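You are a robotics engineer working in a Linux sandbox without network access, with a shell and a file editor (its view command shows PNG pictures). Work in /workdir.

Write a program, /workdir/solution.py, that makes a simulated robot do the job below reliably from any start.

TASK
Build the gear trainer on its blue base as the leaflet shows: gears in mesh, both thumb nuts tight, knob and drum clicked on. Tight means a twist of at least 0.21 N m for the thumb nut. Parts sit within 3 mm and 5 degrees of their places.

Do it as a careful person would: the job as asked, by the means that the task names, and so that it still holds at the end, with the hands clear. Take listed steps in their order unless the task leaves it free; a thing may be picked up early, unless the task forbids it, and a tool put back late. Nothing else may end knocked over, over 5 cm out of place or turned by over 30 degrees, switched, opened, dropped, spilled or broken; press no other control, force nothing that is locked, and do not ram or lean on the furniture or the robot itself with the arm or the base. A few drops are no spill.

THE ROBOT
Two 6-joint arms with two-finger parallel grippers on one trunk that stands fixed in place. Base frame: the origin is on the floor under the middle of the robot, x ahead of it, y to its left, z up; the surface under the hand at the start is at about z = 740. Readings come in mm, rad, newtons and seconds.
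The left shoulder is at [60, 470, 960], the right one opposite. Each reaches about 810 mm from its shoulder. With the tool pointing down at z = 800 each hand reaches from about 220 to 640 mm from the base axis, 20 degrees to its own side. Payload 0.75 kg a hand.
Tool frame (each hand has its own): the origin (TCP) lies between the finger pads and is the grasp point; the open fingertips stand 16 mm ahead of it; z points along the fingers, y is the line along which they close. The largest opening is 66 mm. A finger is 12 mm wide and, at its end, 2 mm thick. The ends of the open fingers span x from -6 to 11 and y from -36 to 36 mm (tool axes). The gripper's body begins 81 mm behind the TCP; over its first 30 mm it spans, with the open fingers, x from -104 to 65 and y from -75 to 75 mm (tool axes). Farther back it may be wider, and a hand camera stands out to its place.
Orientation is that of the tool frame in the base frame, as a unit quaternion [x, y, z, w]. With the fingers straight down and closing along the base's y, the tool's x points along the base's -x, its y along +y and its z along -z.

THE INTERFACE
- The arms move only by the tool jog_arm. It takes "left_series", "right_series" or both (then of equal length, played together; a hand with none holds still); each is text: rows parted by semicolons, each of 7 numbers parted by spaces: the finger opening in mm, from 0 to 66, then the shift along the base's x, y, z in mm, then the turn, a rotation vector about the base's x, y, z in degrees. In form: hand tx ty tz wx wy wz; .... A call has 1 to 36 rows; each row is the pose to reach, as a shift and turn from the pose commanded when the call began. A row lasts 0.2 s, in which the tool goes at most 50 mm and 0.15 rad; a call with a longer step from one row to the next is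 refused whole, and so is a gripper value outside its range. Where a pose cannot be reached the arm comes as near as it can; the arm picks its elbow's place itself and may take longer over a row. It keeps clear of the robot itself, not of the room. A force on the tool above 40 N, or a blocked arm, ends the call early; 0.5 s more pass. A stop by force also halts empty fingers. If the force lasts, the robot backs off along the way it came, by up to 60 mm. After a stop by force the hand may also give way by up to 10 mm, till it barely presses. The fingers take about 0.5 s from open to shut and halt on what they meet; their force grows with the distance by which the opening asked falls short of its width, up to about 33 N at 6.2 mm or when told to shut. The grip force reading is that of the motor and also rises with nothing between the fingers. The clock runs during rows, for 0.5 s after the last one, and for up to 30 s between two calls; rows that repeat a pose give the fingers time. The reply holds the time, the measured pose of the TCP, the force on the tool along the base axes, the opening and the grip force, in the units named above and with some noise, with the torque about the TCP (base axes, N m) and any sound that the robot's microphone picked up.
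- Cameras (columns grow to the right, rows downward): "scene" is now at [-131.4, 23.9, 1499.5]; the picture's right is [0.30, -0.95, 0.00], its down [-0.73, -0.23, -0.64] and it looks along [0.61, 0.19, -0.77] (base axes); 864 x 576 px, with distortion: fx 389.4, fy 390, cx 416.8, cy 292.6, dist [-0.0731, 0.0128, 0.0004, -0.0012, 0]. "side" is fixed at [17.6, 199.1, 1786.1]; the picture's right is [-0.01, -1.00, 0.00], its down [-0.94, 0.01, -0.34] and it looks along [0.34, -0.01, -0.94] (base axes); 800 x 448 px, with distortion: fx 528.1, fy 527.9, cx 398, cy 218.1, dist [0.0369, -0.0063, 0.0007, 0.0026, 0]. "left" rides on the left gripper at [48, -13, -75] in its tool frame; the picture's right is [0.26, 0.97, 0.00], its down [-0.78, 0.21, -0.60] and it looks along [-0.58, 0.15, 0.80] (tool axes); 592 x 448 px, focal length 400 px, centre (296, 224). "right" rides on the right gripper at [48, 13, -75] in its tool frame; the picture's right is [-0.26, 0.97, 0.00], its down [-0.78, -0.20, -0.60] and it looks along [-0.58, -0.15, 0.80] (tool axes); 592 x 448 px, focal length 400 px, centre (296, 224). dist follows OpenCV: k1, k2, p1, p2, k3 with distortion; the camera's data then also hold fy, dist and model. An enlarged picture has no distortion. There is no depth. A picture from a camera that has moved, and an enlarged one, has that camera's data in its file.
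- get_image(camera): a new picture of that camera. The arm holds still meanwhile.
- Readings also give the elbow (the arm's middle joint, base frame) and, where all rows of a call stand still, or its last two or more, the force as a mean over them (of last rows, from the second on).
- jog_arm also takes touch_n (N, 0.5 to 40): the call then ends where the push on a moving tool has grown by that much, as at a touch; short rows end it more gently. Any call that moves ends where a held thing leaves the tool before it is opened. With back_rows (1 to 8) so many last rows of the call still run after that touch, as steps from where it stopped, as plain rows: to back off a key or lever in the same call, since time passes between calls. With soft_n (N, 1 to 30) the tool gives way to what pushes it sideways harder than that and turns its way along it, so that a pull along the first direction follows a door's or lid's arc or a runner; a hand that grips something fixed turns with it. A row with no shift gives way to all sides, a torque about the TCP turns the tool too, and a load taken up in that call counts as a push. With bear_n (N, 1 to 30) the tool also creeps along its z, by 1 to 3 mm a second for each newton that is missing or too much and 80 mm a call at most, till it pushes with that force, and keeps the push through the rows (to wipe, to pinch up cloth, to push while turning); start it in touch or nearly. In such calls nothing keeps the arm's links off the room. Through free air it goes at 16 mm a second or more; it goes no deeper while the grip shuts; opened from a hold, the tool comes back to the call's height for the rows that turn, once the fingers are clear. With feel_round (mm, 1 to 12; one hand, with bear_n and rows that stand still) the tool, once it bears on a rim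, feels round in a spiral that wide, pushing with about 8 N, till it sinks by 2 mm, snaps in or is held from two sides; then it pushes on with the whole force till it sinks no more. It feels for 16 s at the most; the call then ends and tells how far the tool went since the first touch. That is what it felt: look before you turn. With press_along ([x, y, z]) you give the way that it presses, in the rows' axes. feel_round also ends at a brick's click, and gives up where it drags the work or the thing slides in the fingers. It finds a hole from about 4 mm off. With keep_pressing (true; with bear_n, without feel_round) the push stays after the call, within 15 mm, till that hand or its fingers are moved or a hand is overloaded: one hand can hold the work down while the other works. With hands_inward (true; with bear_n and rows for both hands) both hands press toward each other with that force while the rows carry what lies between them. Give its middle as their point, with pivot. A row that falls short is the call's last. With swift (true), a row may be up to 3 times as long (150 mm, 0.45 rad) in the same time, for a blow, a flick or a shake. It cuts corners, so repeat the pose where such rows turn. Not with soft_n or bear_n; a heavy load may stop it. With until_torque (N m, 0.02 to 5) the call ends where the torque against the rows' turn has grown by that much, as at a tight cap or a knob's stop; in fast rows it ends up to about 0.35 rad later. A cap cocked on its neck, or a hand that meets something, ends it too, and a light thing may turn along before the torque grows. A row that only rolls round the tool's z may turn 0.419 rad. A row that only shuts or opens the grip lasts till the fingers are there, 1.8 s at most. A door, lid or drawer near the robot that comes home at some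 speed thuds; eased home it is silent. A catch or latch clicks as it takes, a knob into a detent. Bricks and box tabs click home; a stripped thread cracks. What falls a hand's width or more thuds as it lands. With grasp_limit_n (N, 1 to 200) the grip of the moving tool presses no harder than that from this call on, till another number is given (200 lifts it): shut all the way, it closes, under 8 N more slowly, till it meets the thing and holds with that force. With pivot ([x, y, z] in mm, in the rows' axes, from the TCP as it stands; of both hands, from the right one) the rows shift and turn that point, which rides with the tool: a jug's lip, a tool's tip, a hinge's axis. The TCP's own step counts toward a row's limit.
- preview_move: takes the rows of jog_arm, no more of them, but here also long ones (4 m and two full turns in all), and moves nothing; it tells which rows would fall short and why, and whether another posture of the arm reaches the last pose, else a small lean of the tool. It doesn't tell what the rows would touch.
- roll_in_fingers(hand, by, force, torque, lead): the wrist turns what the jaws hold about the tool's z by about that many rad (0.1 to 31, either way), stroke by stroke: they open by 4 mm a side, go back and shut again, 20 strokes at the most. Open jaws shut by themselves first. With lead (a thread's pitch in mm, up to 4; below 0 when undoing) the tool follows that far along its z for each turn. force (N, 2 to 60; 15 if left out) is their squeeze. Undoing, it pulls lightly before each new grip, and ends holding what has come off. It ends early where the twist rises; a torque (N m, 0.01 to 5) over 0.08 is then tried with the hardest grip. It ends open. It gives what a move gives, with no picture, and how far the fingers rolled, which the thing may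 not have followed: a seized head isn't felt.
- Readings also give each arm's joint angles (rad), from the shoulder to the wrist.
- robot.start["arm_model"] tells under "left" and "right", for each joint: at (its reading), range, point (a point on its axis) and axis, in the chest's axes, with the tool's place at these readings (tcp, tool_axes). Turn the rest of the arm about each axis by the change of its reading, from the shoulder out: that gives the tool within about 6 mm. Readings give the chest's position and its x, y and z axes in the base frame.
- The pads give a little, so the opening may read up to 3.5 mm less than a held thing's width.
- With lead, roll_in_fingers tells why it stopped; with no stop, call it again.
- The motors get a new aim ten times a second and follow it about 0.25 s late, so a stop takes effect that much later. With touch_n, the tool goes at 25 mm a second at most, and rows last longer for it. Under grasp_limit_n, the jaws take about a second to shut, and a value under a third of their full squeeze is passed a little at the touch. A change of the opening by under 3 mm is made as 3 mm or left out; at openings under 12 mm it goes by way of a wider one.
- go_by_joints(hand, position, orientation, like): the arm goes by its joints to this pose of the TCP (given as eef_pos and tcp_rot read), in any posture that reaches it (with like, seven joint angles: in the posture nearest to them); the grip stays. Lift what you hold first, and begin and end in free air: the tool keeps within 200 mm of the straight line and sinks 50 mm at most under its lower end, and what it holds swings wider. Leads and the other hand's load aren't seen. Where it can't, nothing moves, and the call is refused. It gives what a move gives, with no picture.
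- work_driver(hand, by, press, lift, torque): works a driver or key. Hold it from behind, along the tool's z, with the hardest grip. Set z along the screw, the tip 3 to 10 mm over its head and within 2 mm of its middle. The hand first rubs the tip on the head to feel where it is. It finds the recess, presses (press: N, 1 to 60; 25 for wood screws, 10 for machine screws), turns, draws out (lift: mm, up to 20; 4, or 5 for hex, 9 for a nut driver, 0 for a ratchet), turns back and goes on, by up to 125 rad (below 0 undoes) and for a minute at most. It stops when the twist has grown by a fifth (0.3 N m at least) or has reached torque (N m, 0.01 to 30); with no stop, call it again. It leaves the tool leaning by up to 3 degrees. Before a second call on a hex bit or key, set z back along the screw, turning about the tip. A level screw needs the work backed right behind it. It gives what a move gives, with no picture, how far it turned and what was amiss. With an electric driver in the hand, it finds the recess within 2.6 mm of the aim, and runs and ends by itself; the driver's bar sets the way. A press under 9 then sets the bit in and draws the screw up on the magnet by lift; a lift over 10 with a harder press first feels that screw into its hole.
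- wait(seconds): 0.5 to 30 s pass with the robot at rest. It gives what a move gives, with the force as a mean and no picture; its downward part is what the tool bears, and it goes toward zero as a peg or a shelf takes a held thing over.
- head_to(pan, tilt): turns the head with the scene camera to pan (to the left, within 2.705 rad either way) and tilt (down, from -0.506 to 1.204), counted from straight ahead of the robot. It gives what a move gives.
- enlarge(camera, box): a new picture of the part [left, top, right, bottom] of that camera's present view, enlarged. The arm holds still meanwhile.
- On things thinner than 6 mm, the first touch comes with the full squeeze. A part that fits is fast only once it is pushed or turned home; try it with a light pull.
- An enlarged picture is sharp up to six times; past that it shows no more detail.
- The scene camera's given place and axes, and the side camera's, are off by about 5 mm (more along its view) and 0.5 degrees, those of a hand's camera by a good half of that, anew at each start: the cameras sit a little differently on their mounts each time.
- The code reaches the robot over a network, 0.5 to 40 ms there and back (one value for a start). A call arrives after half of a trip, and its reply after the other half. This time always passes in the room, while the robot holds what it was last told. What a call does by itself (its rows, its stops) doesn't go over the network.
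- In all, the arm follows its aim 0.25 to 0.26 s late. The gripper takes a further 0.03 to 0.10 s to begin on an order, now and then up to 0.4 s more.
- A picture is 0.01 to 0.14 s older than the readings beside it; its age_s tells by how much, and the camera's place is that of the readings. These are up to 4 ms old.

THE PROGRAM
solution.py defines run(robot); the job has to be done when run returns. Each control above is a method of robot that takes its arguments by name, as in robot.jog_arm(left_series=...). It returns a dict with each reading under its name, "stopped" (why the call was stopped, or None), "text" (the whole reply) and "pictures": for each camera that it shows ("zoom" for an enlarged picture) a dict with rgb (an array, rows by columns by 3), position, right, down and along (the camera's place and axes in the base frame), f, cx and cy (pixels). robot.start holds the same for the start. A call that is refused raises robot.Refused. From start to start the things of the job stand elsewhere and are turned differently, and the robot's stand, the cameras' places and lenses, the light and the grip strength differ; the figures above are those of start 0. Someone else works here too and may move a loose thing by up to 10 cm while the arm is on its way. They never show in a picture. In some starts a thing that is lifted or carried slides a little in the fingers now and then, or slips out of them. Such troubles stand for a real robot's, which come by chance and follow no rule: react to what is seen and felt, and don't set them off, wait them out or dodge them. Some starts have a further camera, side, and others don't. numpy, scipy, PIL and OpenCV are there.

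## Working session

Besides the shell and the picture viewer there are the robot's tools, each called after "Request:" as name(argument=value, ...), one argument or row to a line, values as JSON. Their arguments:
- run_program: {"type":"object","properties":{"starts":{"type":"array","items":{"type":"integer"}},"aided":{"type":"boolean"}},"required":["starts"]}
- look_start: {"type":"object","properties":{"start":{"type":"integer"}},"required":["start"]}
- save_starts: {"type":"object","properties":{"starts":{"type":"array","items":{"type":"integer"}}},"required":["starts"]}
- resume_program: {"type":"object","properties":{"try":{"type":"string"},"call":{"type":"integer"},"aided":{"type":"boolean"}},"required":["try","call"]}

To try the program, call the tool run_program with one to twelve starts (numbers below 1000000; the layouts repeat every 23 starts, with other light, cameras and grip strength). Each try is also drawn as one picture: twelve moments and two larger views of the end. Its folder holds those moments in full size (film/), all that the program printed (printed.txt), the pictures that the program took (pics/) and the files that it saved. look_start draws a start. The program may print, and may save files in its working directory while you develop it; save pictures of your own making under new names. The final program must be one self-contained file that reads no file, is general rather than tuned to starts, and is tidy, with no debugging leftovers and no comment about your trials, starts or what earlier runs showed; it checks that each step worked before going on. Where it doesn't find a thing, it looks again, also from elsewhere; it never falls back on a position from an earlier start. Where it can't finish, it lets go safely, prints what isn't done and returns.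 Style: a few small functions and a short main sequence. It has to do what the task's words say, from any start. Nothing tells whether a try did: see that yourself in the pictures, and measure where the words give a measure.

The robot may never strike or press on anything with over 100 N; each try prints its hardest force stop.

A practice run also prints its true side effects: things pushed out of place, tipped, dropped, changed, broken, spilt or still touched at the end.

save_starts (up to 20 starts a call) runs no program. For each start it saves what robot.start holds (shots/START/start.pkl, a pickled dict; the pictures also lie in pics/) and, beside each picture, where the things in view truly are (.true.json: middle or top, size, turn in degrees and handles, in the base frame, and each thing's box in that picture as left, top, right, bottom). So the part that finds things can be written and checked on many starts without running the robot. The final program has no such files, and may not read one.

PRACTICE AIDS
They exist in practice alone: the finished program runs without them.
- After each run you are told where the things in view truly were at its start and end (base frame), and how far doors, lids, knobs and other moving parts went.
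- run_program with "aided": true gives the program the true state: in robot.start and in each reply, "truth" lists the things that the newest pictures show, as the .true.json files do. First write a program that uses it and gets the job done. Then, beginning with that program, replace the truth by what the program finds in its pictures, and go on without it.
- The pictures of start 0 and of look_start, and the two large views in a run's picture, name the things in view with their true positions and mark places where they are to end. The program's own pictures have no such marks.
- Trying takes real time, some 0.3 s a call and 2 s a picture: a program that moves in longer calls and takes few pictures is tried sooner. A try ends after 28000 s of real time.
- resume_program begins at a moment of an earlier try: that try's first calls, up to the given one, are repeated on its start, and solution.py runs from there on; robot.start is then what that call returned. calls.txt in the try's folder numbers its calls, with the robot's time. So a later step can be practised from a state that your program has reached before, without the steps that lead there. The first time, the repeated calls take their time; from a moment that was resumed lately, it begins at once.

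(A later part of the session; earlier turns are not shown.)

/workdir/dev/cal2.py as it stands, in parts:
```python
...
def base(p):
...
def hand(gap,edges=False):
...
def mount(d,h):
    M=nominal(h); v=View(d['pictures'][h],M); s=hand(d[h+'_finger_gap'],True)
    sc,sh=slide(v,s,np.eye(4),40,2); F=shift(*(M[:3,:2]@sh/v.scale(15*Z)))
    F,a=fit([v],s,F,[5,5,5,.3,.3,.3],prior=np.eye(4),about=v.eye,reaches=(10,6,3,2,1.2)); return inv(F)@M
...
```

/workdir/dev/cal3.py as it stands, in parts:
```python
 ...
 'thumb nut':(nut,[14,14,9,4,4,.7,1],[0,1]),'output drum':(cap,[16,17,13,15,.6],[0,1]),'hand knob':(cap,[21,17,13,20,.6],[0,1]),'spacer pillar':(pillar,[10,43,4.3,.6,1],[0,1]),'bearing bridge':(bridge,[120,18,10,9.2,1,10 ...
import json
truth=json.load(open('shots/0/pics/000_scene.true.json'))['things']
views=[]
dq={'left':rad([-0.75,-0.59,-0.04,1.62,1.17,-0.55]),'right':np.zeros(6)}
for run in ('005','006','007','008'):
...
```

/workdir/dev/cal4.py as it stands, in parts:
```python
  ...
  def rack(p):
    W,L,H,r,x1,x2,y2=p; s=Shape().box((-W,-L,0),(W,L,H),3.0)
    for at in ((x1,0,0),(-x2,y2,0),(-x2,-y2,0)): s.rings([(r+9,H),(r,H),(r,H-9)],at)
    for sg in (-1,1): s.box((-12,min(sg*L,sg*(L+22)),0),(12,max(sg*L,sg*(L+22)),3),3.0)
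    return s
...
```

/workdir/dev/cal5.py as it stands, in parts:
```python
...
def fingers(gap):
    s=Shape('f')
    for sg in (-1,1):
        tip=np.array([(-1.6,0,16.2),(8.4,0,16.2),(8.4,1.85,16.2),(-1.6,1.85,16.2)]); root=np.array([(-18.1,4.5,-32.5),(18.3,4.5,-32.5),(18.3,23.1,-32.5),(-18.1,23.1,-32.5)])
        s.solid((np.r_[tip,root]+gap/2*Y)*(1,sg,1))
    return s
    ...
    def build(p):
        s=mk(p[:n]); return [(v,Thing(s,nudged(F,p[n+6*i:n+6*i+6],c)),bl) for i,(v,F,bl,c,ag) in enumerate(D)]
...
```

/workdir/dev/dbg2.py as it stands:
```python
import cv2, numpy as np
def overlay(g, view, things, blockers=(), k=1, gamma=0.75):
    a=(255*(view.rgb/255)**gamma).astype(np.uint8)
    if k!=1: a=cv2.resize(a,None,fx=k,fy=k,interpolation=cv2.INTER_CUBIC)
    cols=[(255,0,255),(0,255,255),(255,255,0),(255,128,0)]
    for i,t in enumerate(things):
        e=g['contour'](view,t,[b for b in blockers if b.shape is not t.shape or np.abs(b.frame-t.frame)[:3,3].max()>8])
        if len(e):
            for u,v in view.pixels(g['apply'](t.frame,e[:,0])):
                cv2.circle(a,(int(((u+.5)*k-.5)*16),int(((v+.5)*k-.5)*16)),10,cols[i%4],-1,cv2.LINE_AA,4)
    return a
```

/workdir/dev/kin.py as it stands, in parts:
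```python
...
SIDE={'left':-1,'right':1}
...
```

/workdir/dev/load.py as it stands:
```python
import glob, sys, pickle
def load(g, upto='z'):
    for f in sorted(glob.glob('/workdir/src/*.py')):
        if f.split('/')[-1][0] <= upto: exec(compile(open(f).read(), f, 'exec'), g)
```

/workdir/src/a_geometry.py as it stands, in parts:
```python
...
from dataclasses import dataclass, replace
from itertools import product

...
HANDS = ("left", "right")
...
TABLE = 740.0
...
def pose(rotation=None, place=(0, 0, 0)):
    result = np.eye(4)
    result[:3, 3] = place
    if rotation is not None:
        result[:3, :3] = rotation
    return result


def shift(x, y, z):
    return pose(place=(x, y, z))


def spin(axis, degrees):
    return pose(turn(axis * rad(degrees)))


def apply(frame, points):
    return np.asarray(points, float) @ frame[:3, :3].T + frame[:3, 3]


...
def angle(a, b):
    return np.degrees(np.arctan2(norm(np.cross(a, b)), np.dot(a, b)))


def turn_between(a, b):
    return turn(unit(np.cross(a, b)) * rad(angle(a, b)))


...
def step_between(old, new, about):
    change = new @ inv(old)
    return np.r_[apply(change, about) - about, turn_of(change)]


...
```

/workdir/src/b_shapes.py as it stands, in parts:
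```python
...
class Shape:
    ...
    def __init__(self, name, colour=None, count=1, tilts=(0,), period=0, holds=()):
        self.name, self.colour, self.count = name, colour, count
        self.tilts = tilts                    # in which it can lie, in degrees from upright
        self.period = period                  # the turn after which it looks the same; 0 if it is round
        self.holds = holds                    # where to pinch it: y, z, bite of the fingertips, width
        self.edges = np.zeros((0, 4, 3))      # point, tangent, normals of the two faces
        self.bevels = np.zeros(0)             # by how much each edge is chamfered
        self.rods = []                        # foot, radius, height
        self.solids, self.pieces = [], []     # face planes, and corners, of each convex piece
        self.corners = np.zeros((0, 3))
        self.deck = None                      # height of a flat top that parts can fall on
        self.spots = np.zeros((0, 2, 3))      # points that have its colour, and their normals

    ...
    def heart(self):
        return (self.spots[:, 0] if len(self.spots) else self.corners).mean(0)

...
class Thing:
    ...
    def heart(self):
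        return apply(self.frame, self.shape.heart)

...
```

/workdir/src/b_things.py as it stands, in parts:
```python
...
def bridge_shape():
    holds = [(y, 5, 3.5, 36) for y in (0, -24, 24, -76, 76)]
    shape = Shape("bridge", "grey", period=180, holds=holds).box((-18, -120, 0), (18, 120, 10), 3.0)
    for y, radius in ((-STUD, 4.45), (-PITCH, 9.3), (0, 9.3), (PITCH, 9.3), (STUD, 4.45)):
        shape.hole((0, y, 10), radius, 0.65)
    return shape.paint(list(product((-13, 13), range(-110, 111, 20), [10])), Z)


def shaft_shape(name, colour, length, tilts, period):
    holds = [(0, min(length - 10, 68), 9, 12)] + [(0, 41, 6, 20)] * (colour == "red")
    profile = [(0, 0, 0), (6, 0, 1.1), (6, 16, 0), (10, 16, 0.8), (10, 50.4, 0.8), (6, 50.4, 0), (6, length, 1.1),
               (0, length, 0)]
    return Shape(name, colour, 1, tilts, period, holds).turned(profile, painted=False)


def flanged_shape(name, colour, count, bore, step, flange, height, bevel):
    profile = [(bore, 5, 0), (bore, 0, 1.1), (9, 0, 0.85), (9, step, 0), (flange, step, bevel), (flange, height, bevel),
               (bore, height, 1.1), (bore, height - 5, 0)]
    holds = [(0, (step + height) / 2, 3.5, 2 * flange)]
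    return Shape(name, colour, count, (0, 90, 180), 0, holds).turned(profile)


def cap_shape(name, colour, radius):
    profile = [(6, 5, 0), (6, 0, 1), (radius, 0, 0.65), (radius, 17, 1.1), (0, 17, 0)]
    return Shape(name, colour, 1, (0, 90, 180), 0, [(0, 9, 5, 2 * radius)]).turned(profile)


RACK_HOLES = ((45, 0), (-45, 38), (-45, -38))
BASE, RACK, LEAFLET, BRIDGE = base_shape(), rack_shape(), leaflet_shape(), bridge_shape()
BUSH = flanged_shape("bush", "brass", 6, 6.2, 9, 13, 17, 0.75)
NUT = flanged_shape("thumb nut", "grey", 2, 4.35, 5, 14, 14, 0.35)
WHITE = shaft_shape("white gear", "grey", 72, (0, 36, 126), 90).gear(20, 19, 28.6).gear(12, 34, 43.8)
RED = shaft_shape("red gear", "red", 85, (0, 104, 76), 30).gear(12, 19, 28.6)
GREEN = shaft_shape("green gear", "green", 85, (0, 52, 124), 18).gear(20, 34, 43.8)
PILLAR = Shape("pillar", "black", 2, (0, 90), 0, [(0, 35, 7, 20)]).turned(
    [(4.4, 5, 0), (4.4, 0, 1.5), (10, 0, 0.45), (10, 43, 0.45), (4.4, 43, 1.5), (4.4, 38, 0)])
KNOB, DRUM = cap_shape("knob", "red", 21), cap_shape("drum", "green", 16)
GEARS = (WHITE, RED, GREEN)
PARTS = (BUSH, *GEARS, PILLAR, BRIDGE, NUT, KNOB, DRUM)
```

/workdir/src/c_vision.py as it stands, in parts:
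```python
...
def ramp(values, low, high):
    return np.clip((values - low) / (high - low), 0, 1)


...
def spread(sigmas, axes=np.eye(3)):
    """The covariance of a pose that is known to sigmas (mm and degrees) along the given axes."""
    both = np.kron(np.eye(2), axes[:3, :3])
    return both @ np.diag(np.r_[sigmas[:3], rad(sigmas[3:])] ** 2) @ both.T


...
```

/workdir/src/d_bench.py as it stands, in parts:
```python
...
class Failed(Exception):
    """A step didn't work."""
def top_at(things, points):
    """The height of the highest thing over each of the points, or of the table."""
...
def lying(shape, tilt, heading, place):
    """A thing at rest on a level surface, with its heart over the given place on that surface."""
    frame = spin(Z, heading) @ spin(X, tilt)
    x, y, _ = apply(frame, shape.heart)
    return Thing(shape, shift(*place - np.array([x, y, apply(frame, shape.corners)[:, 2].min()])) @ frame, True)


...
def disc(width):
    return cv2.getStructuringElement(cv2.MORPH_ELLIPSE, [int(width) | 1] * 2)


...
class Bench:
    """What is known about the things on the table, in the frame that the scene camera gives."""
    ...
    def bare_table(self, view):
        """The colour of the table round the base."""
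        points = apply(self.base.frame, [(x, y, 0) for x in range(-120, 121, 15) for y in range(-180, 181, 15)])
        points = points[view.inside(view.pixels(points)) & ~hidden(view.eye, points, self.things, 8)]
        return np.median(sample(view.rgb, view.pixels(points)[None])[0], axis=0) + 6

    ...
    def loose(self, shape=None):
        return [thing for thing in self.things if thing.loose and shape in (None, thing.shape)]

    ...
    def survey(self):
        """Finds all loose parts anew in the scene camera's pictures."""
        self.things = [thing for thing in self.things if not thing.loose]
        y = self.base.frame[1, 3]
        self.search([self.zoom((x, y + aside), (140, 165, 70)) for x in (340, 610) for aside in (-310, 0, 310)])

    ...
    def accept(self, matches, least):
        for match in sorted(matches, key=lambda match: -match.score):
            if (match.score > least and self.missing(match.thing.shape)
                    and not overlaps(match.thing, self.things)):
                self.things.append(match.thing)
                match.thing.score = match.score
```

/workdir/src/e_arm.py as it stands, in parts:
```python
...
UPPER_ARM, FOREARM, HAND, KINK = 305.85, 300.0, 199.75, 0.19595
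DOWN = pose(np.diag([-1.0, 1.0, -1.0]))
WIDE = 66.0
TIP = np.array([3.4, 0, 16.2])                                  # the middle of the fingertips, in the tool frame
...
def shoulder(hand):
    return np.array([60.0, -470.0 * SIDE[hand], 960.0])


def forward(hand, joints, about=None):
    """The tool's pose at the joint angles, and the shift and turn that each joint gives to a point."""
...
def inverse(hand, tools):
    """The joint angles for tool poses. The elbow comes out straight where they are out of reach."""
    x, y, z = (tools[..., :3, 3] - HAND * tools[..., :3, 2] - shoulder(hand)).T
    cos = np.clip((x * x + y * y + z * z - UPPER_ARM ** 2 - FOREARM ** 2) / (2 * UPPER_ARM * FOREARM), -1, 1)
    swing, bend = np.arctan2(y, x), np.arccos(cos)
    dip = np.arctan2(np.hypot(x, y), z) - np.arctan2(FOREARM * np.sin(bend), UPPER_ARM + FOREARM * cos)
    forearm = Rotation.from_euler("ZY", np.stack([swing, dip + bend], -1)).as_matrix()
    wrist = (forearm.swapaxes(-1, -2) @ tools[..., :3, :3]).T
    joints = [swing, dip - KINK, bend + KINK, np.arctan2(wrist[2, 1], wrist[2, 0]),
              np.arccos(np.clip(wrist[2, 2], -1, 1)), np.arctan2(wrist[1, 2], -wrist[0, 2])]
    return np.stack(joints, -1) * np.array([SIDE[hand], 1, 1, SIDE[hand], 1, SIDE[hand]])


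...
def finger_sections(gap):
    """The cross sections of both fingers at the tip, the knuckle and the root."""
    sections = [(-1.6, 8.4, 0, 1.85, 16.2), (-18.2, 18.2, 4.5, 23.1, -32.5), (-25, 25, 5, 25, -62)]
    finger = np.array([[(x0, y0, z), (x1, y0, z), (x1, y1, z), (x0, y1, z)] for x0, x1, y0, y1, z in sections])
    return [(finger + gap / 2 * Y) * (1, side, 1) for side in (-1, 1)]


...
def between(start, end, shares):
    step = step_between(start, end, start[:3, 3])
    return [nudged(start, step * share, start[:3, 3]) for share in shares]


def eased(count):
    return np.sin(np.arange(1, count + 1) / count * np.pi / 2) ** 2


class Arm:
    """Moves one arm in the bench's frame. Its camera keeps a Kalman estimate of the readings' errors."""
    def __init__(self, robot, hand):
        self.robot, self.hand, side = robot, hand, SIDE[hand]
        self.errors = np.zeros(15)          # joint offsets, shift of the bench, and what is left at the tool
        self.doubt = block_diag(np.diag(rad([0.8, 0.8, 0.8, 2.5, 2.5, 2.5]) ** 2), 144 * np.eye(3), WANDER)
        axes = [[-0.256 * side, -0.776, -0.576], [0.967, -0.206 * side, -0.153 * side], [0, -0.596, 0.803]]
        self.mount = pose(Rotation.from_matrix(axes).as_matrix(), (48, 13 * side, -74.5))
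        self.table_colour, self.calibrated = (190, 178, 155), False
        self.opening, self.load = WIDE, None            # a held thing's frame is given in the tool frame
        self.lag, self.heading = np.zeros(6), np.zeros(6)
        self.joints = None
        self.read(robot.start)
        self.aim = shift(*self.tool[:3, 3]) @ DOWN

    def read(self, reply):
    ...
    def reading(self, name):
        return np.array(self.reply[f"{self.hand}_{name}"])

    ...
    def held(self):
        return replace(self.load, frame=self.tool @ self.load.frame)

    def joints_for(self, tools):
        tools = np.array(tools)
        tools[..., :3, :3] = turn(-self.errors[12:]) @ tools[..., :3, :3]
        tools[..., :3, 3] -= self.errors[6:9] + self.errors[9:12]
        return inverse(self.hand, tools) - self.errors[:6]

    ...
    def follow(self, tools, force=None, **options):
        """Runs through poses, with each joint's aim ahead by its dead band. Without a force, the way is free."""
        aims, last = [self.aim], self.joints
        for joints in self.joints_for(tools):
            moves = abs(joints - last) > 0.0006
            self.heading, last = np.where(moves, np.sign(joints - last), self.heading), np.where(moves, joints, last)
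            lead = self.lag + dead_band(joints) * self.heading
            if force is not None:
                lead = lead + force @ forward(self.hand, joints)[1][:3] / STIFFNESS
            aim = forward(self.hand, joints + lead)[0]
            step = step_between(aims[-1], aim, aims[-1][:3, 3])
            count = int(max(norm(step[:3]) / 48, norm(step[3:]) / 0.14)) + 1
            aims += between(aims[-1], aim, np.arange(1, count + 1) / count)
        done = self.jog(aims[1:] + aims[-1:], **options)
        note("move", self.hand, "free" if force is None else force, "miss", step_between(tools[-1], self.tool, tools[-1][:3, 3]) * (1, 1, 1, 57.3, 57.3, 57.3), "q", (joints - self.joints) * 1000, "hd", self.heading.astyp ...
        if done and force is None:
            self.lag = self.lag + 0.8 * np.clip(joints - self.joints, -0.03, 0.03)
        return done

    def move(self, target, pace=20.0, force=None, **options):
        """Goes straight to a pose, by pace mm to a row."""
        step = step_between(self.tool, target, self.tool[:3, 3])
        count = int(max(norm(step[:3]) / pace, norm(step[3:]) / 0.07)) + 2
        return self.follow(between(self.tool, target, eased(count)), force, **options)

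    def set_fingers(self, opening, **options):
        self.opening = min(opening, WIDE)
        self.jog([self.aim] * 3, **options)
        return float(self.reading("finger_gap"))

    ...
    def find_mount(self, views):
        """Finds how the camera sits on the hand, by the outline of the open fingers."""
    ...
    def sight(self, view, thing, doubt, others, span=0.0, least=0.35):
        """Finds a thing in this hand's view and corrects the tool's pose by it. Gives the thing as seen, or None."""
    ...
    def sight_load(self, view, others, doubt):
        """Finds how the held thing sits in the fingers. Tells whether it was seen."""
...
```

```bash
cd /workdir && python - <<'EOF'
p='src/e_arm.py'; s=open(p).read()
s=s.replace('''"""The joint angles for tool poses. The elbow comes out straight where they are out of reach."""''','''"""The joint angles for tool poses. The elbow comes out nearly straight where they are out of reach."""''')
s=s.replace("(2 * UPPER_ARM * FOREARM), -1, 1)","(2 * UPPER_ARM * FOREARM), -1, 0.995)")
open(p,'w').write(s)
p='src/b_things.py'; s=open(p).read()
s=s.replace("holds = [(y, 5, 3.5, 36) for y in (0, -24, 24, -76, 76)]","holds = [(y, 5, 3, 36) for y in (0, -24, 24, -76, 76)]")
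s=s.replace("holds = [(0, min(length - 10, 68), 9, 12)] + [(0, 41, 6, 20)] * (colour == \"red\")","holds = [(0, length - 11, 8, 12)] + [(0, 42, 7, 20)] * (colour == \"red\")")
s=s.replace("holds = [(0, (step + height) / 2, 3.5, 2 * flange)]","holds = [(0, (step + height) / 2, 2.7 if step > 5 else 5.5, 2 * flange)]")
s=s.replace("[(0, 9, 5, 2 * radius)]","[(0, 9, 5.5, 2 * radius)]").replace("[(0, 35, 7, 20)]","[(0, 33, 8, 20)]")
open(p,'w').write(s)
p='src/b_shapes.py'; s=open(p).read()
s=s.replace("# where to pinch it: y, z, bite of the fingertips, width","# where to pinch it: y, z, reach of the fingertips past z, width")
open(p,'w').write(s)
EOF
cat > src/f_plan.py <<'EOF'
# ---------------------------------------------------------------- planning

def surface(corners, gap):
    """Points all over a four-sided patch."""
    a, b, c, d = np.asarray(corners, float)
    u, v = (np.linspace(0, 1, int(length / gap) + 2) for length in (max(norm(b - a), norm(c - d)), norm(d - a)))
    u, v = (grid.reshape(-1, 1) for grid in np.meshgrid(u, v))
    return (a * (1 - u) + b * u) * (1 - v) + (d * (1 - u) + c * u) * v


@cache
def hand_points(gap):
    """Points on the fingertips, and points on the rest of the hand."""
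    tips, rest = [], []
    for tip, knuckle, root in finger_sections(gap):
        middle = (tip + knuckle) / 2
        for points, one, other, pitch in ((tips, tip, middle, 4), (rest, middle, knuckle, 10), (rest, knuckle, root, 12)):
            points += [surface([one[k - 1], one[k], other[k], other[k - 1]], pitch) for k in range(4)]
    for low, high in (((-38, -75, -125), (38, 75, -81)), ((31, -30, -92), (65, 30, -58)),
                      ((-104, -25, -150), (-38, 25, -90)), ((-35, -35, -230), (35, 35, -125))):
        grid = np.stack(np.meshgrid(*map(np.linspace, low, high, np.subtract(high, low) // 16 + 2)), -1).reshape(-1, 3)
        rest.append(grid[((grid == low) | (grid == high)).any(1)])
    return [np.unique(np.concatenate(points).round(1), axis=0).astype(np.float32) for points in (tips, rest)]


class Relief:
    """The heights of all that stands on the bench, widened a little and widened much."""
    CORNER, SIZE = np.array([50, -850]), np.array([950, 1700])

    def __init__(self, things):
        heights = np.full(self.SIZE, TABLE, np.float32)
        heights[:140] = 835                 # the robot's own deck
        for thing in things:
            cells = self.cells(apply(thing.frame, thing.shape.corners))
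            patch = tuple(slice(low, high + 1) for low, high in zip(cells.min(0), cells.max(0)))
            points = np.dstack([*np.mgrid[patch] + self.CORNER[:, None, None], heights[patch]])
            heights[patch] = np.maximum(heights[patch], top_at([thing], points))
        self.maps = [cv2.dilate(heights, disc(width)) for width in (7, 17)]

    def cells(self, points):
        return np.clip((points[..., :2] - self.CORNER + 0.5).astype(np.int32), 0, self.SIZE - 1)

    def over(self, frames, points, wide=True):
        """For each frame, by how much the points that ride with it are above everything."""
        result = []
        for batch in np.array_split(np.float32(frames), len(frames) // 1000 + 1):
            placed = points @ batch[:, :3, :3].swapaxes(1, 2) + batch[:, None, :3, 3]
            cells = self.cells(placed)
            result.append((placed[..., 2] - self.maps[wide][cells[..., 0], cells[..., 1]]).min(1))
        return np.concatenate(result)

    def room(self, tools, gap):
        tips, rest = hand_points(round(gap))
        return np.minimum(self.over(tools, tips, False), self.over(tools, rest) - 3)


def strain(arm, tools):
    """How awkward each pose is for the arm, or infinity where it can't work in it."""
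    _, q2, q3, q4, q5, q6 = arm.joints_for(tools).T
    bend, lean = q3 - KINK, np.arccos(np.clip(-tools[:, 2, 2], -1, 1))
    able = (bend > 0.2) & (q3 < 3) & (q2 > -1.7) & (q2 < 1.15) & (abs(q4) < 2) & (q5 > 0.25) & (q5 < 2.1) & (abs(q6) < 2.85)
    cost = (30 * ramp(bend, 0.4, 0.2) + 2 * ramp(bend, 0.9, 0.4) ** 2 + (lean / 0.6) ** 2 + 0.3 * q4 ** 2 + 0.1 * q6 ** 2
            + 3 * ramp(q5, 0.6, 0.25) + 2 * ramp(abs(q6), 2.4, 2.85) + 2 * ramp(-tools[:, 2, 0], 0.25, 0.8))
    return np.where(able & (lean < 1.2), cost, np.inf)


def rate(arm, tools, relief, gap):
    """The cost of working at each pose with the fingers that far open."""
    cost = np.where(abs(tools[:, 2, 1]) < 0.2, strain(arm, tools), np.inf)
    able = np.isfinite(cost)
    room = relief.room(tools[able], gap)
    cost[able] += np.where(room > 0.3, 0, np.inf)
    return cost


@dataclass(eq=False)
class Grip:
    tool: np.ndarray        # in the part's frame
    width: float
    cost: float


@cache
def grips(shape):
    """The ways to pinch a part, but for turns about its axis."""
    result = []
    pitches = range(-180, 180, 15) if shape is not BRIDGE else range(-50, 51, 10)
    for (y, z, reach, width), pitch, roll in product(shape.holds, pitches, (0, -7, 7) if shape is BRIDGE else [0]):
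        sin, cos = np.sin(rad(pitch)), np.cos(rad(pitch))
        aside, deeper = 3.5 * np.clip(2.3 * sin * cos, -1, 1), 4 * sin ** 4
        lower = (reach - (5 - abs(aside)) * abs(sin) - deeper * abs(cos) - 0.2 * abs(roll)) * np.clip(2.5 * cos, -1, 1)
        tool = (shift(0, y, z - lower) @ spin(Z, 90) @ spin(X, roll) @ spin(Y, pitch) @ DOWN
                @ shift(*aside * X + deeper * Z - TIP))
        result.append(Grip(tool, width, (y / 20) ** 2 + abs(roll) / 2))
    return result


def alike(shape, frame, step=15):
    """The frames that differ from a part's by a turn that doesn't matter to the fingers."""
    if shape is not BRIDGE and abs(frame[2, 2]) < 0.98:
        frame, step = frame @ spin(Z, np.degrees(np.arctan2(-frame[2, 0], frame[2, 1])) + 90), 180
    return np.array([frame @ spin(Z, degrees) for degrees in range(0, 360, 180 if shape is BRIDGE else step)])


def rate_grips(arms, shape, frames, relief, slack, step=15):
    """For each frame of a part, and each arm and grip: the cost, and the best tool pose."""
    turned = [alike(shape, frame, step) for frame in frames]
    ends = np.cumsum([len(some) for some in turned])
    turned, costs, tools = np.concatenate(turned), [], []
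    for arm, grip in product(arms, grips(shape)):
        cost = rate(arm, turned @ grip.tool, relief, min(grip.width + slack, WIDE)) + grip.cost / 2
        picks = [start + cost[start:end].argmin() for start, end in zip([0, *ends], ends)]
        costs.append(cost[picks])
        tools.append(turned[picks] @ grip.tool)
    return np.stack(costs, 1), np.stack(tools, 1)


def resting_places(bench, shape, relief):
    """Frames in which a part can be put down for a new grip, and how risky each is."""
    middle = bench.base.frame[1, 3]
    places = [np.array([x, y, TABLE]) for x in range(260, 600, 45) for y in np.arange(-360, 361, 45) + middle / 2]
    ways = [(tilt, heading) for tilt in shape.tilts
            for heading in (range(0, 180, 30) if shape is BRIDGE else range(0, 360, 45) if tilt % 180 else [0])]
    frames = np.array([shift(*place - TABLE * Z) @ start for start in
                       [lying(shape, *way, TABLE * Z).frame for way in ways] for place in places])
    footprint = np.float32(np.r_[shape.corners, shape.spots[:, 0]])
    floors = [relief.over(frames, footprint) - Relief([]).over(frames, footprint)]
    frames = frames[floors[0] > -0.1]
    risks = np.where((frames[:, 2, 2] > 0.99) & (shape in GEARS), 6.0, 0.0)
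    if shape in GEARS:
        holes = np.array([bench.rack.frame @ shift(x, y, 4.5) for x, y in RACK_HOLES])
        holes = holes[relief.over(holes, footprint[footprint[:, 2] > 17]) > 0]
        frames, risks = np.r_[frames, holes], np.r_[risks, np.zeros(len(holes))]
    return frames, risks


@dataclass
class Leg:
    """One pick, and where the part then goes."""
    arm: Arm
    grip: Grip
    tool: np.ndarray
    slack: float
    target: np.ndarray
    cost: float
    last: bool


def plan(arms, bench, thing, goal, allowed=lambda grip: True):
    """The first leg of the cheapest way to bring a part to its goal, with up to two changes of grip."""
    shape = thing.shape
    choices = list(product(arms, grips(shape)))
    with_it, without = Relief(bench.things), Relief([other for other in bench.things if other is not thing])
    options = [(rate_grips(arms, shape, [thing.frame], with_it, slack), slack, extra) for slack, extra in ((18, 0), (9, 3))]
    picks = np.array([costs[0] + extra for (costs, _), _, extra in options])
    onward = 1.5 * rate_grips(arms, shape, [goal], without, 6)[0] + [0 if allowed(grip) else np.inf for _, grip in choices]
    targets = np.array([goal])
    if (picks.min(0) + onward).min() > 14:
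        frames, risks = resting_places(bench, shape, without)
        stops = rate_grips(arms, shape, frames, without, 22, 30)[0]
        after = (stops + onward).min(1) + risks + 10
        after = np.minimum(after, (stops + (stops + after[:, None]).min(0)).min(1) + risks + 10)
        onward, targets = np.r_[onward, stops + after[:, None]], np.r_[targets, frames]
    total = picks.min(0) + onward
    target, choice = np.unravel_index(total.argmin(), total.shape)
    if not np.isfinite(total.min()):
        raise Failed(f"no hand can get at the {shape.name}")
    (_, tools), slack, _ = options[picks[:, choice].argmin()]
    return Leg(*choices[choice], tools[0, choice], slack, targets[target], total.min(), target == 0)


EOF
sed -i 's/^from itertools import product/from functools import cache\nfrom itertools import product/' src/a_geometry.py
cat > dev/planoff.py <<'EOF'
import sys; sys.path.insert(0,'/workdir/dev')
from load import *; load(globals(),'f'); import time
np.set_printoptions(linewidth=200,suppress=True,precision=0)
def note(*a,**k): pass
class B: pass
SH={s.name:s for s in (*PARTS,BASE,RACK,LEAFLET)}
STEPS=[(BUSH,y,7) for y in (0,48,-48)]+[(WHITE,0,8),(RED,48,8),(GREEN,-48,8),(PILLAR,104,16),(PILLAR,-104,16),(BRIDGE,0,59)]+[(BUSH,y,60) for y in (0,48,-48)]+[(NUT,104,69),(NUT,-104,69),(KNOB,48,80),(DRUM,-48,80)]
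for n in [int(a) for a in sys.argv[1:]] or range(12):
    b=B(); b.things=[Thing(SH[a],f,l) for a,f,l in pickle.load(open(f'/tmp/bench{n}.pkl','rb'))]; b.base,b.rack=b.things[:2]
    r=B(); r.start=pickle.load(open(f'/workdir/shots/{n}/start.pkl','rb')); arms=[Arm(r,h) for h in HANDS]
    t0=time.time(); out=[]
    for shape,y,z in STEPS:
        goal=b.base.frame@shift(0,y,z)
        t=min([t for t in b.things if t.loose and t.shape is shape],key=lambda t:norm(t.heart-goal[:3,3])); s=shape.name[:5]+':'
        allowed=(lambda g: g.tool[2,2]<-0.999) if shape is NUT else (lambda g: abs(g.tool[1,3])<50) if shape is BRIDGE else (lambda g:True)
        for k in range(5):
            try: leg=plan(arms,b,t,goal,allowed)
            except Failed as e: s+='FAIL'+str(t.heart)+str(round(t.tilt)); break
            s+=f"{leg.arm.hand[0]}{angle(leg.grip.tool[:3,2],-Z)*np.sign(leg.grip.tool[2,0]):.0f}"+(f"/y{leg.grip.tool[1,3]:.0f}r{np.degrees(leg.grip.tool[2,1]):.0f}" if shape is BRIDGE else '')+f"({leg.cost:.0f}{'n' if leg.slack<10 else ''})"; t.frame=leg.target
            if leg.last: break
            s+=f">{t.heart[:2]}t{t.tilt:.0f}>"
        t.frame=goal; t.loose=False; out.append(s)
    print(n,b.base.frame[:2,3],f'{time.time()-t0:.0f}s',' '.join(out))
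EOF
python dev/planoff.py
```

```text
0 [454. 158.] 4s bush:l0(0) bush:l0(0) bush:l0(0) white:l0(0) red g:l0(0) green:l0(0) pilla:l30(3) pilla:r30(4) bridg:l20/y6r0(2) bush:l15(1) bush:l30(3) bush:l0(0) thumb:r-30(14)>[305. 124.]t0>l0(0) thumb:l0(1) knob:l45(7) drum:r45(6)
1 [441.  58.] 5s bush:l0(0) bush:l0(0) bush:l-15(1) white:l0(0) red g:FAIL[325. 158. 761.]107 green:l-15(1) pilla:l45(6) pilla:r0(1) bridg:l0/y3r0(0) bush:l0(0) bush:l0(0) bush:l15(1) thumb:l-30(14)>[305. -16.]t0>l0(0) thumb:r0(3) knob:r45(5) drum:r45(6)
2 [460.  57.] 4s bush:l30(3) bush:l0(0) bush:l-15(1) white:l-15(1) red g:l30(4) green:l-15(1) pilla:r-15(11)>[305.  28.]t0>l0(0) pilla:r-15(2) bridg:l-10/y2r0(1) bush:l-15(1) bush:l0(0) bush:l15(2) thumb:r0(10)>[260. -17.]t0>l0(0) thumb:r0(2) knob:l-15(1) drum:r-15(2)
3 [452.  63.] 6s bush:l-15(1) bush:l-15(1) bush:l-15(1) white:l-15(1) red g:l0(0) green:l-15(1) pilla:r0(10)>[305. -13.]t0>l0(0) pilla:r-15(1) bridg:r30/y84r0(28)>[305. -58.]t0>l-10/y2r0(0) bush:l15(1) bush:l15(1) bush:l-15(1) thumb:l0(0) thumb:r0(2) knob:r45(6) drum:r-15(2)
4 [ 459. -145.] 5s bush:r0(0) bush:r-15(2) bush:r0(0) white:FAIL[624. 170. 766.]35 red g:FAIL[546.  17. 760.]104 green:FAIL[459. 226. 768.]53 pilla:r-15(1) pilla:r0(0) bridg:r0/y3r0(0) bush:r0(0) bush:r30(4) bush:l15(10)>[260.  18.]t0>r0(0) thumb:r0(3) thumb:r0(0) knob:r-15(1) drum:r-15(1)
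5 [494.   4.] 4s bush:l-15(3) bush:l-15(1) bush:r-15(1) white:l-15(3) red g:l-15(1) green:l30(4) pilla:r0(11)>[305.   2.]t0>l0(1) pilla:r0(1) bridg:l20/y6r0(4) bush:l30(3) bush:l-15(1) bush:l30(5) thumb:r0(11)>[305.   2.]t0>l0(1) thumb:r0(1) knob:r30(6) drum:r30(3)
6 [454.  68.] 5s bush:l0(0) bush:l0(0) bush:l-15(1) white:l-15(1) red g:l0(0) green:l-15(1) pilla:r0(10)>[305. -11.]t0>l0(0) pilla:r-15(1) bridg:l-10/y2r0(1) bush:l0(1) bush:l0(1) bush:l-15(1) thumb:r-15(10)>[350.  34.]t0>l0(0) thumb:r-15(14)>[305. -11.]t0>r0(3) knob:r45(6) drum:r-15(2)
7 [512.   1.] 5s bush:FAIL[658. 103. 751.]0 bush:l-15(1) bush:l45(6) white:l30(3) red g:l30(3) green:l45(5) pilla:FAIL[647.  11. 761.]0 pilla:r-15(1) bridg:l30/y8r0(4) bush:l-30(5) bush:l-15(1) bush:l45(5) thumb:r0(12)>[305.   1.]t0>l0(2) thumb:r0(2) knob:r45(6) drum:r-15(1)
8 [461.  60.] 6s bush:l-15(2) bush:l0(0) bush:l-15(1) white:FAIL[615. 343. 767.]36 red g:l0(0) green:FAIL[446. 247. 769.]53 pilla:r0(10)>[305. -15.]t0>l0(0) pilla:r-15(1) bridg:l-10/y2r0(0) bush:l-15(1) bush:l0(0) bush:l15(2) thumb:FAIL[558.  57. 747.]0 thumb:r45(20)>[ 395. -285.]t0>r0(3) knob:r45(6) drum:r30(3)
9 [492.  16.] 5s bush:l30(4) bush:l-15(1) bush:r-15(2) white:l-15(2) red g:FAIL[485. 209. 760.]80 green:l30(4) pilla:FAIL[622. -10. 761.]0 pilla:r-15(1) bridg:l20/y6r0(3) bush:l-15(2) bush:l-15(1) bush:l30(4) thumb:r0(10)>[305.   8.]t0>l0(0) thumb:r0(2) knob:r45(6) drum:r-15(2)
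10 [ 454. -242.] 5s bush:r0(1) bush:r0(0) bush:r15(4n) white:l45(21)>[452.  81.]t0>r30(4) red g:r-15(2) green:FAIL[390.  -6. 769.]53 pilla:r0(0) pilla:r0(0) bridg:r10/y5r0(0) bush:r-15(1) bush:l0(10)>[305.  14.]t0>r0(0) bush:r45(5) thumb:r0(0) thumb:r0(1) knob:r0(0) drum:r15(0)
11 [ 481. -180.] 4s bush:r0(0) bush:r-30(6) bush:r0(0) white:FAIL[626. 141. 767.]37 red g:r0(0) green:r45(5) pilla:r-15(1) pilla:r0(0) bridg:r0/y3r0(0) bush:r-15(1) bush:l-45(12) bush:l0(10)>[305.   0.]t0>r0(0) thumb:r0(2) thumb:r0(0) knob:r0(0) drum:r-15(1)
```

```bash
cd /workdir && python - <<'EOF'
p='src/f_plan.py'; s=open(p).read()
s=s.replace("np.degrees(np.arctan2(-frame[2, 0], frame[2, 1])) + 90), 180","np.degrees(np.arctan2(-frame[2, 0], frame[2, 1]))), 180")
s=s.replace("pitches = range(-180, 180, 15) if shape is not BRIDGE else range(-50, 51, 10)","pitches = range(-180, 180, 10) if shape is not BRIDGE else range(-50, 51, 10)")
s=s.replace("def alike(shape, frame, step=15):","def alike(shape, frame, step=10):").replace("slack, step=15):","slack, step=10):")
open(p,'w').write(s)
p='dev/planoff.py'; s=open(p).read()
s=s.replace("    t0=time.time(); out=[]","""    import json
    u=[t for t in json.load(open(f'/workdir/shots/{n}/pics/000_scene.true.json'))['things'] if 'bridge' in t['name']]
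    for a in arms: a.errors[6:8]=([t for t in b.things if t.shape is BRIDGE][0].frame[:2,3]-u[0]['centre'][:2]) if u else 0
    t0=time.time(); out=[]""").replace("n,b.base.frame[:2,3],","n,b.base.frame[:2,3],arms[0].errors[6:8],")
s=s.replace("out.append(s)","out+=[s] if 'FAIL' in s or '>' in s or leg.cost>7 else []")
open(p,'w').write(s)
EOF
python dev/planoff.py
```

```text
0 [454. 158.] [ 6. -2.] 6s thumb:r40(14)>[260. -56.]t0>l0(0)
1 [441.  58.] [-8. -1.] 8s red g:l100(16)>[305. 389.]t76>l-30(5) pilla:l40(7) thumb:FAIL[532.  32. 747.]0
2 [460.  57.] [12. -3.] 6s pilla:r-10(11)>[305. -17.]t0>l0(0) thumb:r0(10)>[305. -17.]t0>l0(0)
3 [452.  63.] [5. 4.] 7s pilla:r0(10)>[305. -13.]t0>l0(0) bridg:r20/y82r0(27)>[305. -58.]t0>l-10/y2r0(0)
4 [ 459. -145.] [11. -4.] 9s white:l60(9) red g:FAIL[546.  17. 760.]104 green:l50(12)>[440.  18.]t52>r-10(2) bush:l10(10)>[305.  18.]t0>r0(0)
5 [494.   4.] [-4. -5.] 7s pilla:r0(10)>[305.   2.]t0>l-10(0) thumb:r0(11)>[305.   2.]t0>l0(1)
6 [454.  68.] [7. 7.] 8s pilla:r0(10)>[305. -11.]t0>l0(0) thumb:r-10(10)>[350.  34.]t0>l0(0) thumb:r-10(12)>[305. -56.]t0>r0(2)
7 [512.   1.] [13. -8.] 7s pilla:FAIL[647.  11. 761.]0 thumb:r0(11)>[305.   1.]t0>l0(1)
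8 [461.  60.] [13. -0.] 7s pilla:l50(8) thumb:l-20(12)>[305. -15.]t0>l0(0) thumb:r40(18)>[ 395. -285.]t0>r0(2)
9 [492.  16.] [-6.  5.] 6s pilla:FAIL[622. -10. 761.]0 thumb:r0(11)>[305.   8.]t0>l0(1)
10 [ 454. -242.] [ 6. -2.] 7s white:l50(15)>[350.  59.]t36>r20(1) bush:l0(10)>[305.  14.]t0>r0(0)
11 [ 481. -180.] [-14.  12.] 7s white:l70(15)>[305.  45.]t36>r20(1) bush:l0(10)>[260.   0.]t0>r0(0) bush:r-50(13)
```

View /workdir/shots/7/pics/000_scene.png

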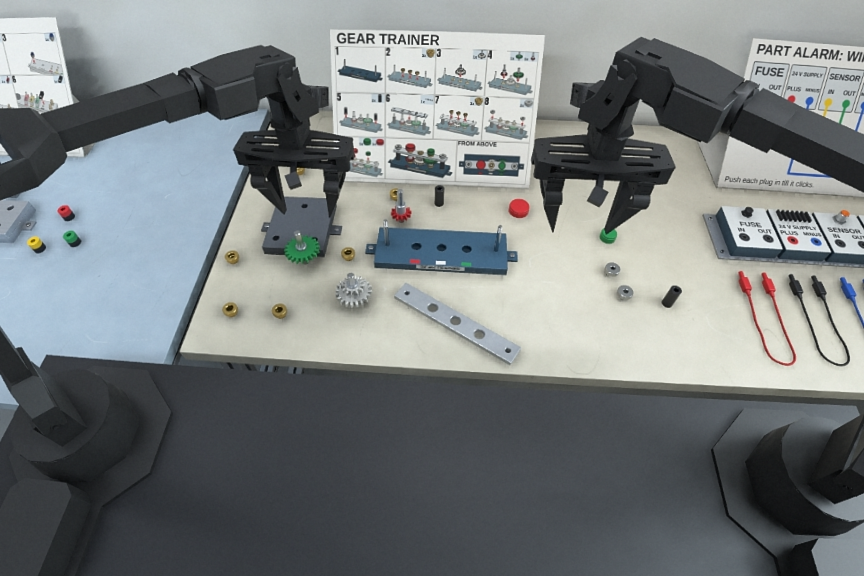

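```bash
cd /workdir && ls runs/003_start0/pics runs/004_start0/pics runs/005_start0/pics | grep -v json | head -70 | tr '\n' ' '; for n in 0 1 2 3 4 5 6 7 8 9 10 11; do ls shots/$n/pics | grep -c side.png; done | tr '\n' ' '
```

```text
runs/003_start0/pics: 000_left.png 000_right.png 000_scene.png 000_side.png 040_left.png  runs/004_start0/pics: 000_left.png 000_right.png 000_scene.png 000_side.png  runs/005_start0/pics: 000_left.png 000_right.png 000_scene.png 000_side.png 003_zoom.png 004_zoom.png 007_left.png 009_left.png 011_left.png 013_left.png 016_left.png 018_left.png 021_left.png 023_left.png 026_left.png 028_left.png 030_left.png 032_left.png 035_left.png 037_left.png 039_left.png 041_left.png 044_left.png 046_left.png 048_left.png 050_left.png 053_left.png 055_left.png 060_left.png 064_left.png 069_left.png 074_left.png 078_left.png 085_right.png 090_right.png 094_right.png 1 1 1 1 1 1 1 1 1 1 1 1 
```

```bash
cd /workdir && cat > src/g_skills.py <<'EOF'
# ---------------------------------------------------------------- handling parts

def raised(frame, height):
    return shift(0, 0, height) @ frame


def travel(arm, target, relief):
    """Goes up, across and down, high enough for the hand and what it holds."""
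    start, goal = arm.joints, arm.joints_for(target)
    here = arm.tool
    shares = np.r_[0, eased(int(max(norm(target[:3, 3] - here[:3, 3]) / 25, abs(goal - start).max() / 0.08)) + 2)]
    across = np.array([forward(arm.hand, start + (goal - start) * share + arm.errors[:6])[0] for share in shares])
    across[:, :3, 3] = here[:3, 3] + np.outer(shares, target[:3, 3] - here[:3, 3])
    room = relief.room(across, arm.load.shape.holds[0][3] if arm.load else arm.opening)
    if arm.load:
        shape = arm.load.shape
        room = np.minimum(room, relief.over(across @ arm.load.frame, np.float32(np.r_[shape.corners, shape.spots[:, 0]])))
    across[:, 2, 3] = (across[:, 2, 3] + np.maximum(15 - room, 0)).max()
    up, down = (between(a, b, eased(int(abs(a[2, 3] - b[2, 3]) / 18) + 2))
                for a, b in ((here, across[0]), (across[-1], target)))
    if not arm.follow([*up, *across, *down]):
        raise Failed(f"the {arm.hand} arm was stopped on its way")


def lookout(arm, tool, relief, distance):
    """A pose from which the hand's camera sees the place where the tool is to work."""
    back = tool @ shift(0, 0, -distance)
    return raised(back, max(15 - relief.room(back[None], arm.opening)[0], 0))


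def calibrate(arm, bench):
    """Looks at the base from three sides, to find the errors of the arm's readings and of its camera's mount."""
    relief, heart = Relief(bench.things), bench.base.heart
    outward = np.degrees(np.arctan2(*(heart - shoulder(arm.hand))[1::-1]))
    views = []
    for k, roll in enumerate((0, 75, -75)):
        tools = np.array([shift(*heart) @ spin(Z, outward) @ spin(Y, -lean) @ spin(Z, roll) @ DOWN @ shift(25, 0, -far)
                          for lean, far in product(range(0, 61, 10), (150, 200, 250))])
        costs = strain(arm, tools) + norm(tools[:, :3, 3] - heart, axis=1) / 50 + 50 * (relief.room(tools, WIDE) < 30)
        travel(arm, tools[costs.argmin()], relief)
        view = arm.view()
        if k == 0:
            arm.find_mount([view])
        for _ in range(2):
            arm.sight(view, bench.base, FIXED, bench.things)
        if k == 0:
            arm.table_colour = bench.bare_table(view)
    note("calibrated", arm.hand, np.degrees(arm.errors[:6]), arm.errors[6:12], "sd", np.sqrt(np.diag(arm.doubt)) * np.r_[[57.3] * 6, [1] * 6, [57.3] * 3], arm.table_colour)  #dev
    arm.calibrated = True


def turned_like(frame, other):
    """The frame turned about its own z to be as like the other as can be."""
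    return pose(turn_between(other[:3, 2], frame[:3, 2]) @ other[:3, :3], frame[:3, 3])


def resting_doubt(thing, across):
    level = thing.tilt % 178 < 2
    return spread([across, across, 0.3, 0.2, 0.2, 5] if level else [across, across, 1.5, 4, 4, 6])


def home_in(arm, target, tolerance=0.5, tries=3):
    """Comes down to a pose, and corrects what the joints' friction leaves of a sideways miss."""
    for left in range(tries, 0, -1):
        arm.move(raised(target, left - 1), 6)
        if norm((arm.tool - target)[:2, 3]) < tolerance:
            return


def pick(bench, thing, leg):
    arm, tool, relief = leg.arm, leg.tool, Relief(bench.things)
    arm.opening = min(leg.grip.width + leg.slack, WIDE)
    for spot, across in ((lambda: lookout(arm, tool, relief, 90), 4), (lambda: raised(tool, 20), 1)):
        travel(arm, spot(), relief)
        seen = arm.sight(arm.view(), thing, resting_doubt(thing, across), bench.things, 5 * across)
        if seen is None:
            raise Failed(f"the {thing.shape.name} isn't where it was")
        tool = (seen.frame if thing.shape is BRIDGE else turned_like(seen.frame, thing.frame)) @ inv(thing.frame) @ tool
        thing.frame = seen.frame
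    arm.move(raised(tool, 6), 8)
    home_in(arm, tool, 0, 2)
    load = inv(arm.tool) @ thing.frame
    gap = arm.set_fingers(0)
    note("gripped", thing.shape.name, "gap", gap, "force", arm.reading("gripper_force"), "in tool", load[:3, 3], "planned", inv(leg.grip.tool)[:3, 3])  #dev
    if not -4.5 < gap - leg.grip.width < 2:
        raise Failed(f"the fingers missed the {thing.shape.name}")
    bench.things.remove(thing)
    arm.load = replace(thing, frame=shift(0, -load[1, 3] if thing.shape is not BRIDGE else 0, 0) @ load)


def load_doubt(arm):
    return spread([1.5, 0.3, 1.5, 1, 3, 3], arm.tool)


def bring(arm, frame, pace=6, force=None):
    return arm.move(frame @ inv(arm.load.frame), pace, force)


def insert(bench, arm, goal, depth):
    shape, relief = arm.load.shape, Relief(bench.things)
    goals = alike(shape, goal)
    goal = goals[rate(arm, goals @ inv(arm.load.frame), relief, shape.holds[0][3] + 6).argmin()]
    travel(arm, raised(goal, depth + 22) @ inv(arm.load.frame), relief)
    for height in (8, None):
        view = arm.view()
        arm.sight(view, bench.base, FIXED, bench.things)
        arm.sight_load(view, bench.things, load_doubt(arm))
        goal = turned_like(goal, arm.held.frame) if shape is not BRIDGE else goal
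        if height:
            bring(arm, raised(goal, depth + height))
    home_in(arm, raised(goal, depth + 2) @ inv(arm.load.frame))
    for height in (depth - 3.5, depth - 7, -3):
        bring(arm, raised(goal, height), 3, np.zeros(3))
        note("insert", "aim", height, "at", step_between(goal, arm.held.frame, goal[:3, 3]) * (1, 1, 1, 57.3, 57.3, 57.3), "F", arm.reading("contact_force"))  #dev
    view = arm.view()
    arm.sight(view, bench.base, FIXED, bench.things)
    arm.sight_load(view, bench.things, load_doubt(arm))
    note("seated?", step_between(goal, arm.held.frame, goal[:3, 3]) * (1, 1, 1, 57.3, 57.3, 57.3))  #dev
    return goal


def release(bench, arm, frame):
    thing = replace(arm.load, frame=frame)
    arm.move(arm.tool, force=np.zeros(3))
    arm.set_fingers(float(arm.reading("finger_gap")) + 9)
    arm.load = None
    bench.things.append(thing)
    arm.move(raised(arm.tool, 25), 8)
    return thing


EOF
cat > dev/hooks.py <<'EOF'
# appended to practice builds only
import sys, time, pickle, traceback
sys.path.insert(0, '/workdir/dev')
from dbg2 import overlay
np.set_printoptions(linewidth=250, suppress=True, precision=1)
_S = dict(n=0, t=0.0, pic=0, t0=time.time())
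def note(*words, level=1, picture=None):
    tail = ''
    if picture is not None:
        _S['pic'] += 1
        view, things, blockers = picture
        cv2.imwrite(f"ov{_S['pic']:03d}.jpg", overlay(globals(), view, things, blockers)[..., ::-1], [1, 88]); tail = f" [ov{_S['pic']:03d}]"
    with open('log.txt', 'a') as f:
        f.write(f"{'  ' * (level - 1)}c{_S['n']} t{_S['t']:.0f} " + ' '.join(f'{w:.2f}' if isinstance(w, (float, np.floating)) or getattr(w, 'shape', 1) == () else str(w) for w in words) + tail + '\n')
class Counting:
    def __init__(self, robot):
        self._robot, self.start, self.Refused = robot, robot.start, robot.Refused
    def __getattr__(self, name):
        def call(**kw):
            r = getattr(self._robot, name)(**kw)
            _S['n'] += 1; _S['t'] = r.get('time', _S['t'])
            for line in r.get('text', '').splitlines():
                if 'sound' in line.lower() or 'hear' in line.lower() or (name in ('roll_in_fingers',) or 'feel_round' in kw or 'bear_n' in kw) and not line.startswith(('left_', 'right_', 'chest', 'head', 'time')): note('TEXT', line[:300])
            return r
        return call
_run = run
def run(robot):
    try: _run(Counting(robot))
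    except Exception: note('CRASH', traceback.format_exc()); print('CRASH')
    note('END real', time.time() - _S['t0'])
EOF
cat > dev/build.py <<'EOF'
import sys, glob, re
# usage: build.py [final | experiment.py]
arg = sys.argv[1] if len(sys.argv) > 1 else None
s = ''.join(open(f).read() for f in sorted(glob.glob('/workdir/src/*.py')))
if arg == 'final':
    s = ''.join(l for l in s.splitlines(True) if not l.rstrip().endswith('#dev')).rstrip() + '\n'
else:
    s += (open(arg).read() if arg else '') + '\n' + open('/workdir/dev/hooks.py').read()
open('/workdir/solution.py', 'w').write(s); compile(s, 'solution.py', 'exec'); print(len(s.splitlines()), 'lines')
EOF
sed -i 's/^                match.thing.score = match.score$/                match.thing.score = match.score  #dev/' src/d_bench.py
mkdir -p exp && cat > exp/e1.py <<'EOF'
def park(arm, relief):
    travel(arm, shift(300, -520 * SIDE[arm.hand], 1000) @ DOWN, relief)

def run(robot):
    arms = [Arm(robot, h) for h in HANDS]
    for arm in arms[::-1]: arm.move(shift(300, -520 * SIDE[arm.hand], 1000) @ DOWN, 28)
    bench = Bench(robot); bench.survey()
    note('found', [(t.shape.name, t.heart, round(t.tilt)) for t in bench.things])
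    calibrate(arms[0], bench)
    for shape, y, z, depth in [(BUSH, 0, 7, 9), (BUSH, 48, 7, 9), (BUSH, -48, 7, 9), (WHITE, 0, 8, 16), (RED, 48, 8, 16), (GREEN, -48, 8, 16), (PILLAR, 104, 16, 67.3)]:
        goal = bench.base.frame @ shift(0, y, z)
        leg, thing = min(((plan(arms[:1], bench, t, goal), t) for t in sorted(bench.loose(shape), key=lambda t: norm(t.heart - goal[:3, 3]))[:1]), key=lambda p: p[0].cost)
        note('STEP', shape.name, y, thing.heart, leg.cost, leg.last)
        pick(bench, thing, leg)
        goal = insert(bench, leg.arm, goal, depth)
        thing = release(bench, leg.arm, goal); thing.loose = False
        view = leg.arm.view(); leg.arm.sight(view, bench.base, FIXED, bench.things)
        leg.arm.sight(view, thing, spread([2, 2, 3, 3, 3, 5]), bench.things)
    park(arms[0], Relief(bench.things))
EOF
python dev/build.py exp/e1.py
```

```text
1272 lines
```

Request:
run_program(
  starts=[0],
)

```text
start 0: the program ran to its end; ended at 227 s after 159 calls; force stops 0; side effects: none; picture: runs/013_start0/film.png
truly, at the start (base frame, mm): brass bush middle [346.0, 116.0, 748.0], turned -64.0 degrees; brass bush middle [357.0, 585.0, 748.0], turned 105.0 degrees; brass bush middle [256.0, 364.0, 748.0], turned -83.0 degrees; brass bush middle [583.0, 382.0, 748.0], turned 131.0 degrees; brass bush middle [362.0, 168.0, 748.0], turned 103.0 degrees; brass bush middle [713.0, 482.0, 748.0], turned -30.0 degrees; red gear shaft middle [290.0, 456.0, 782.0], turned -151.0 degrees; white gear shaft middle [336.0, 300.0, 776.0], turned 109.0 degrees; green gear shaft middle [473.0, 373.0, 782.0], turned -105.0 degrees; bearing bridge middle [578.0, 159.0, 745.0], turned -98.0 degrees; spacer pillar middle [484.0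, -102.0, 762.0], turned -17.0 degrees; spacer pillar middle [424.0, -59.0, 762.0], turned 155.0 degrees; thumb nut middle [285.0, -9.0, 747.0], turned -87.0 degrees; thumb nut middle [575.0, -24.0, 747.0], turned -147.0 degrees; hand knob middle [300.0, -184.0, 748.0], turned 111.0 degrees; output drum middle [431.0, -128.0, 748.0], turned 168.0 degrees
truly, at the end (base frame, mm): brass bush middle [447.0, 208.0, 757.0], turned -55.0 degrees; brass bush middle [357.0, 585.0, 748.0], turned 105.0 degrees; brass bush middle [256.0, 364.0, 748.0], turned -83.0 degrees; brass bush middle [447.0, 112.0, 757.0], turned 90.0 degrees; brass bush middle [447.0, 160.0, 757.0], turned 113.0 degrees; brass bush middle [713.0, 482.0, 748.0], turned -30.0 degrees; red gear shaft middle [446.0, 208.0, 792.0], turned 171.0 degrees; white gear shaft middle [447.0, 160.0, 786.0], turned 95.0 degrees; green gear shaft middle [447.0, 112.0, 792.0], turned -127.0 degrees; bearing bridge middle [578.0, 159.0, 745.0], turned -98.0 degrees; spacer pillar middle [484.0, -102.0, 762.0], turned -17.0 degrees; spacer pillar middle [424.0, -59.0, 762.0], turned 155.0 degrees; thumb nut middle [285.0, -9.0, 747.0], turned -87.0 degrees; thumb nut middle [575.0, -24.0, 747.0], turned -147.0 degrees; hand knob middle [300.0, -184.0, 748.0], turned 111.0 degrees; output drum middle [431.0, -128.0, 748.0], turned 168.0 degrees
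CRASH
```

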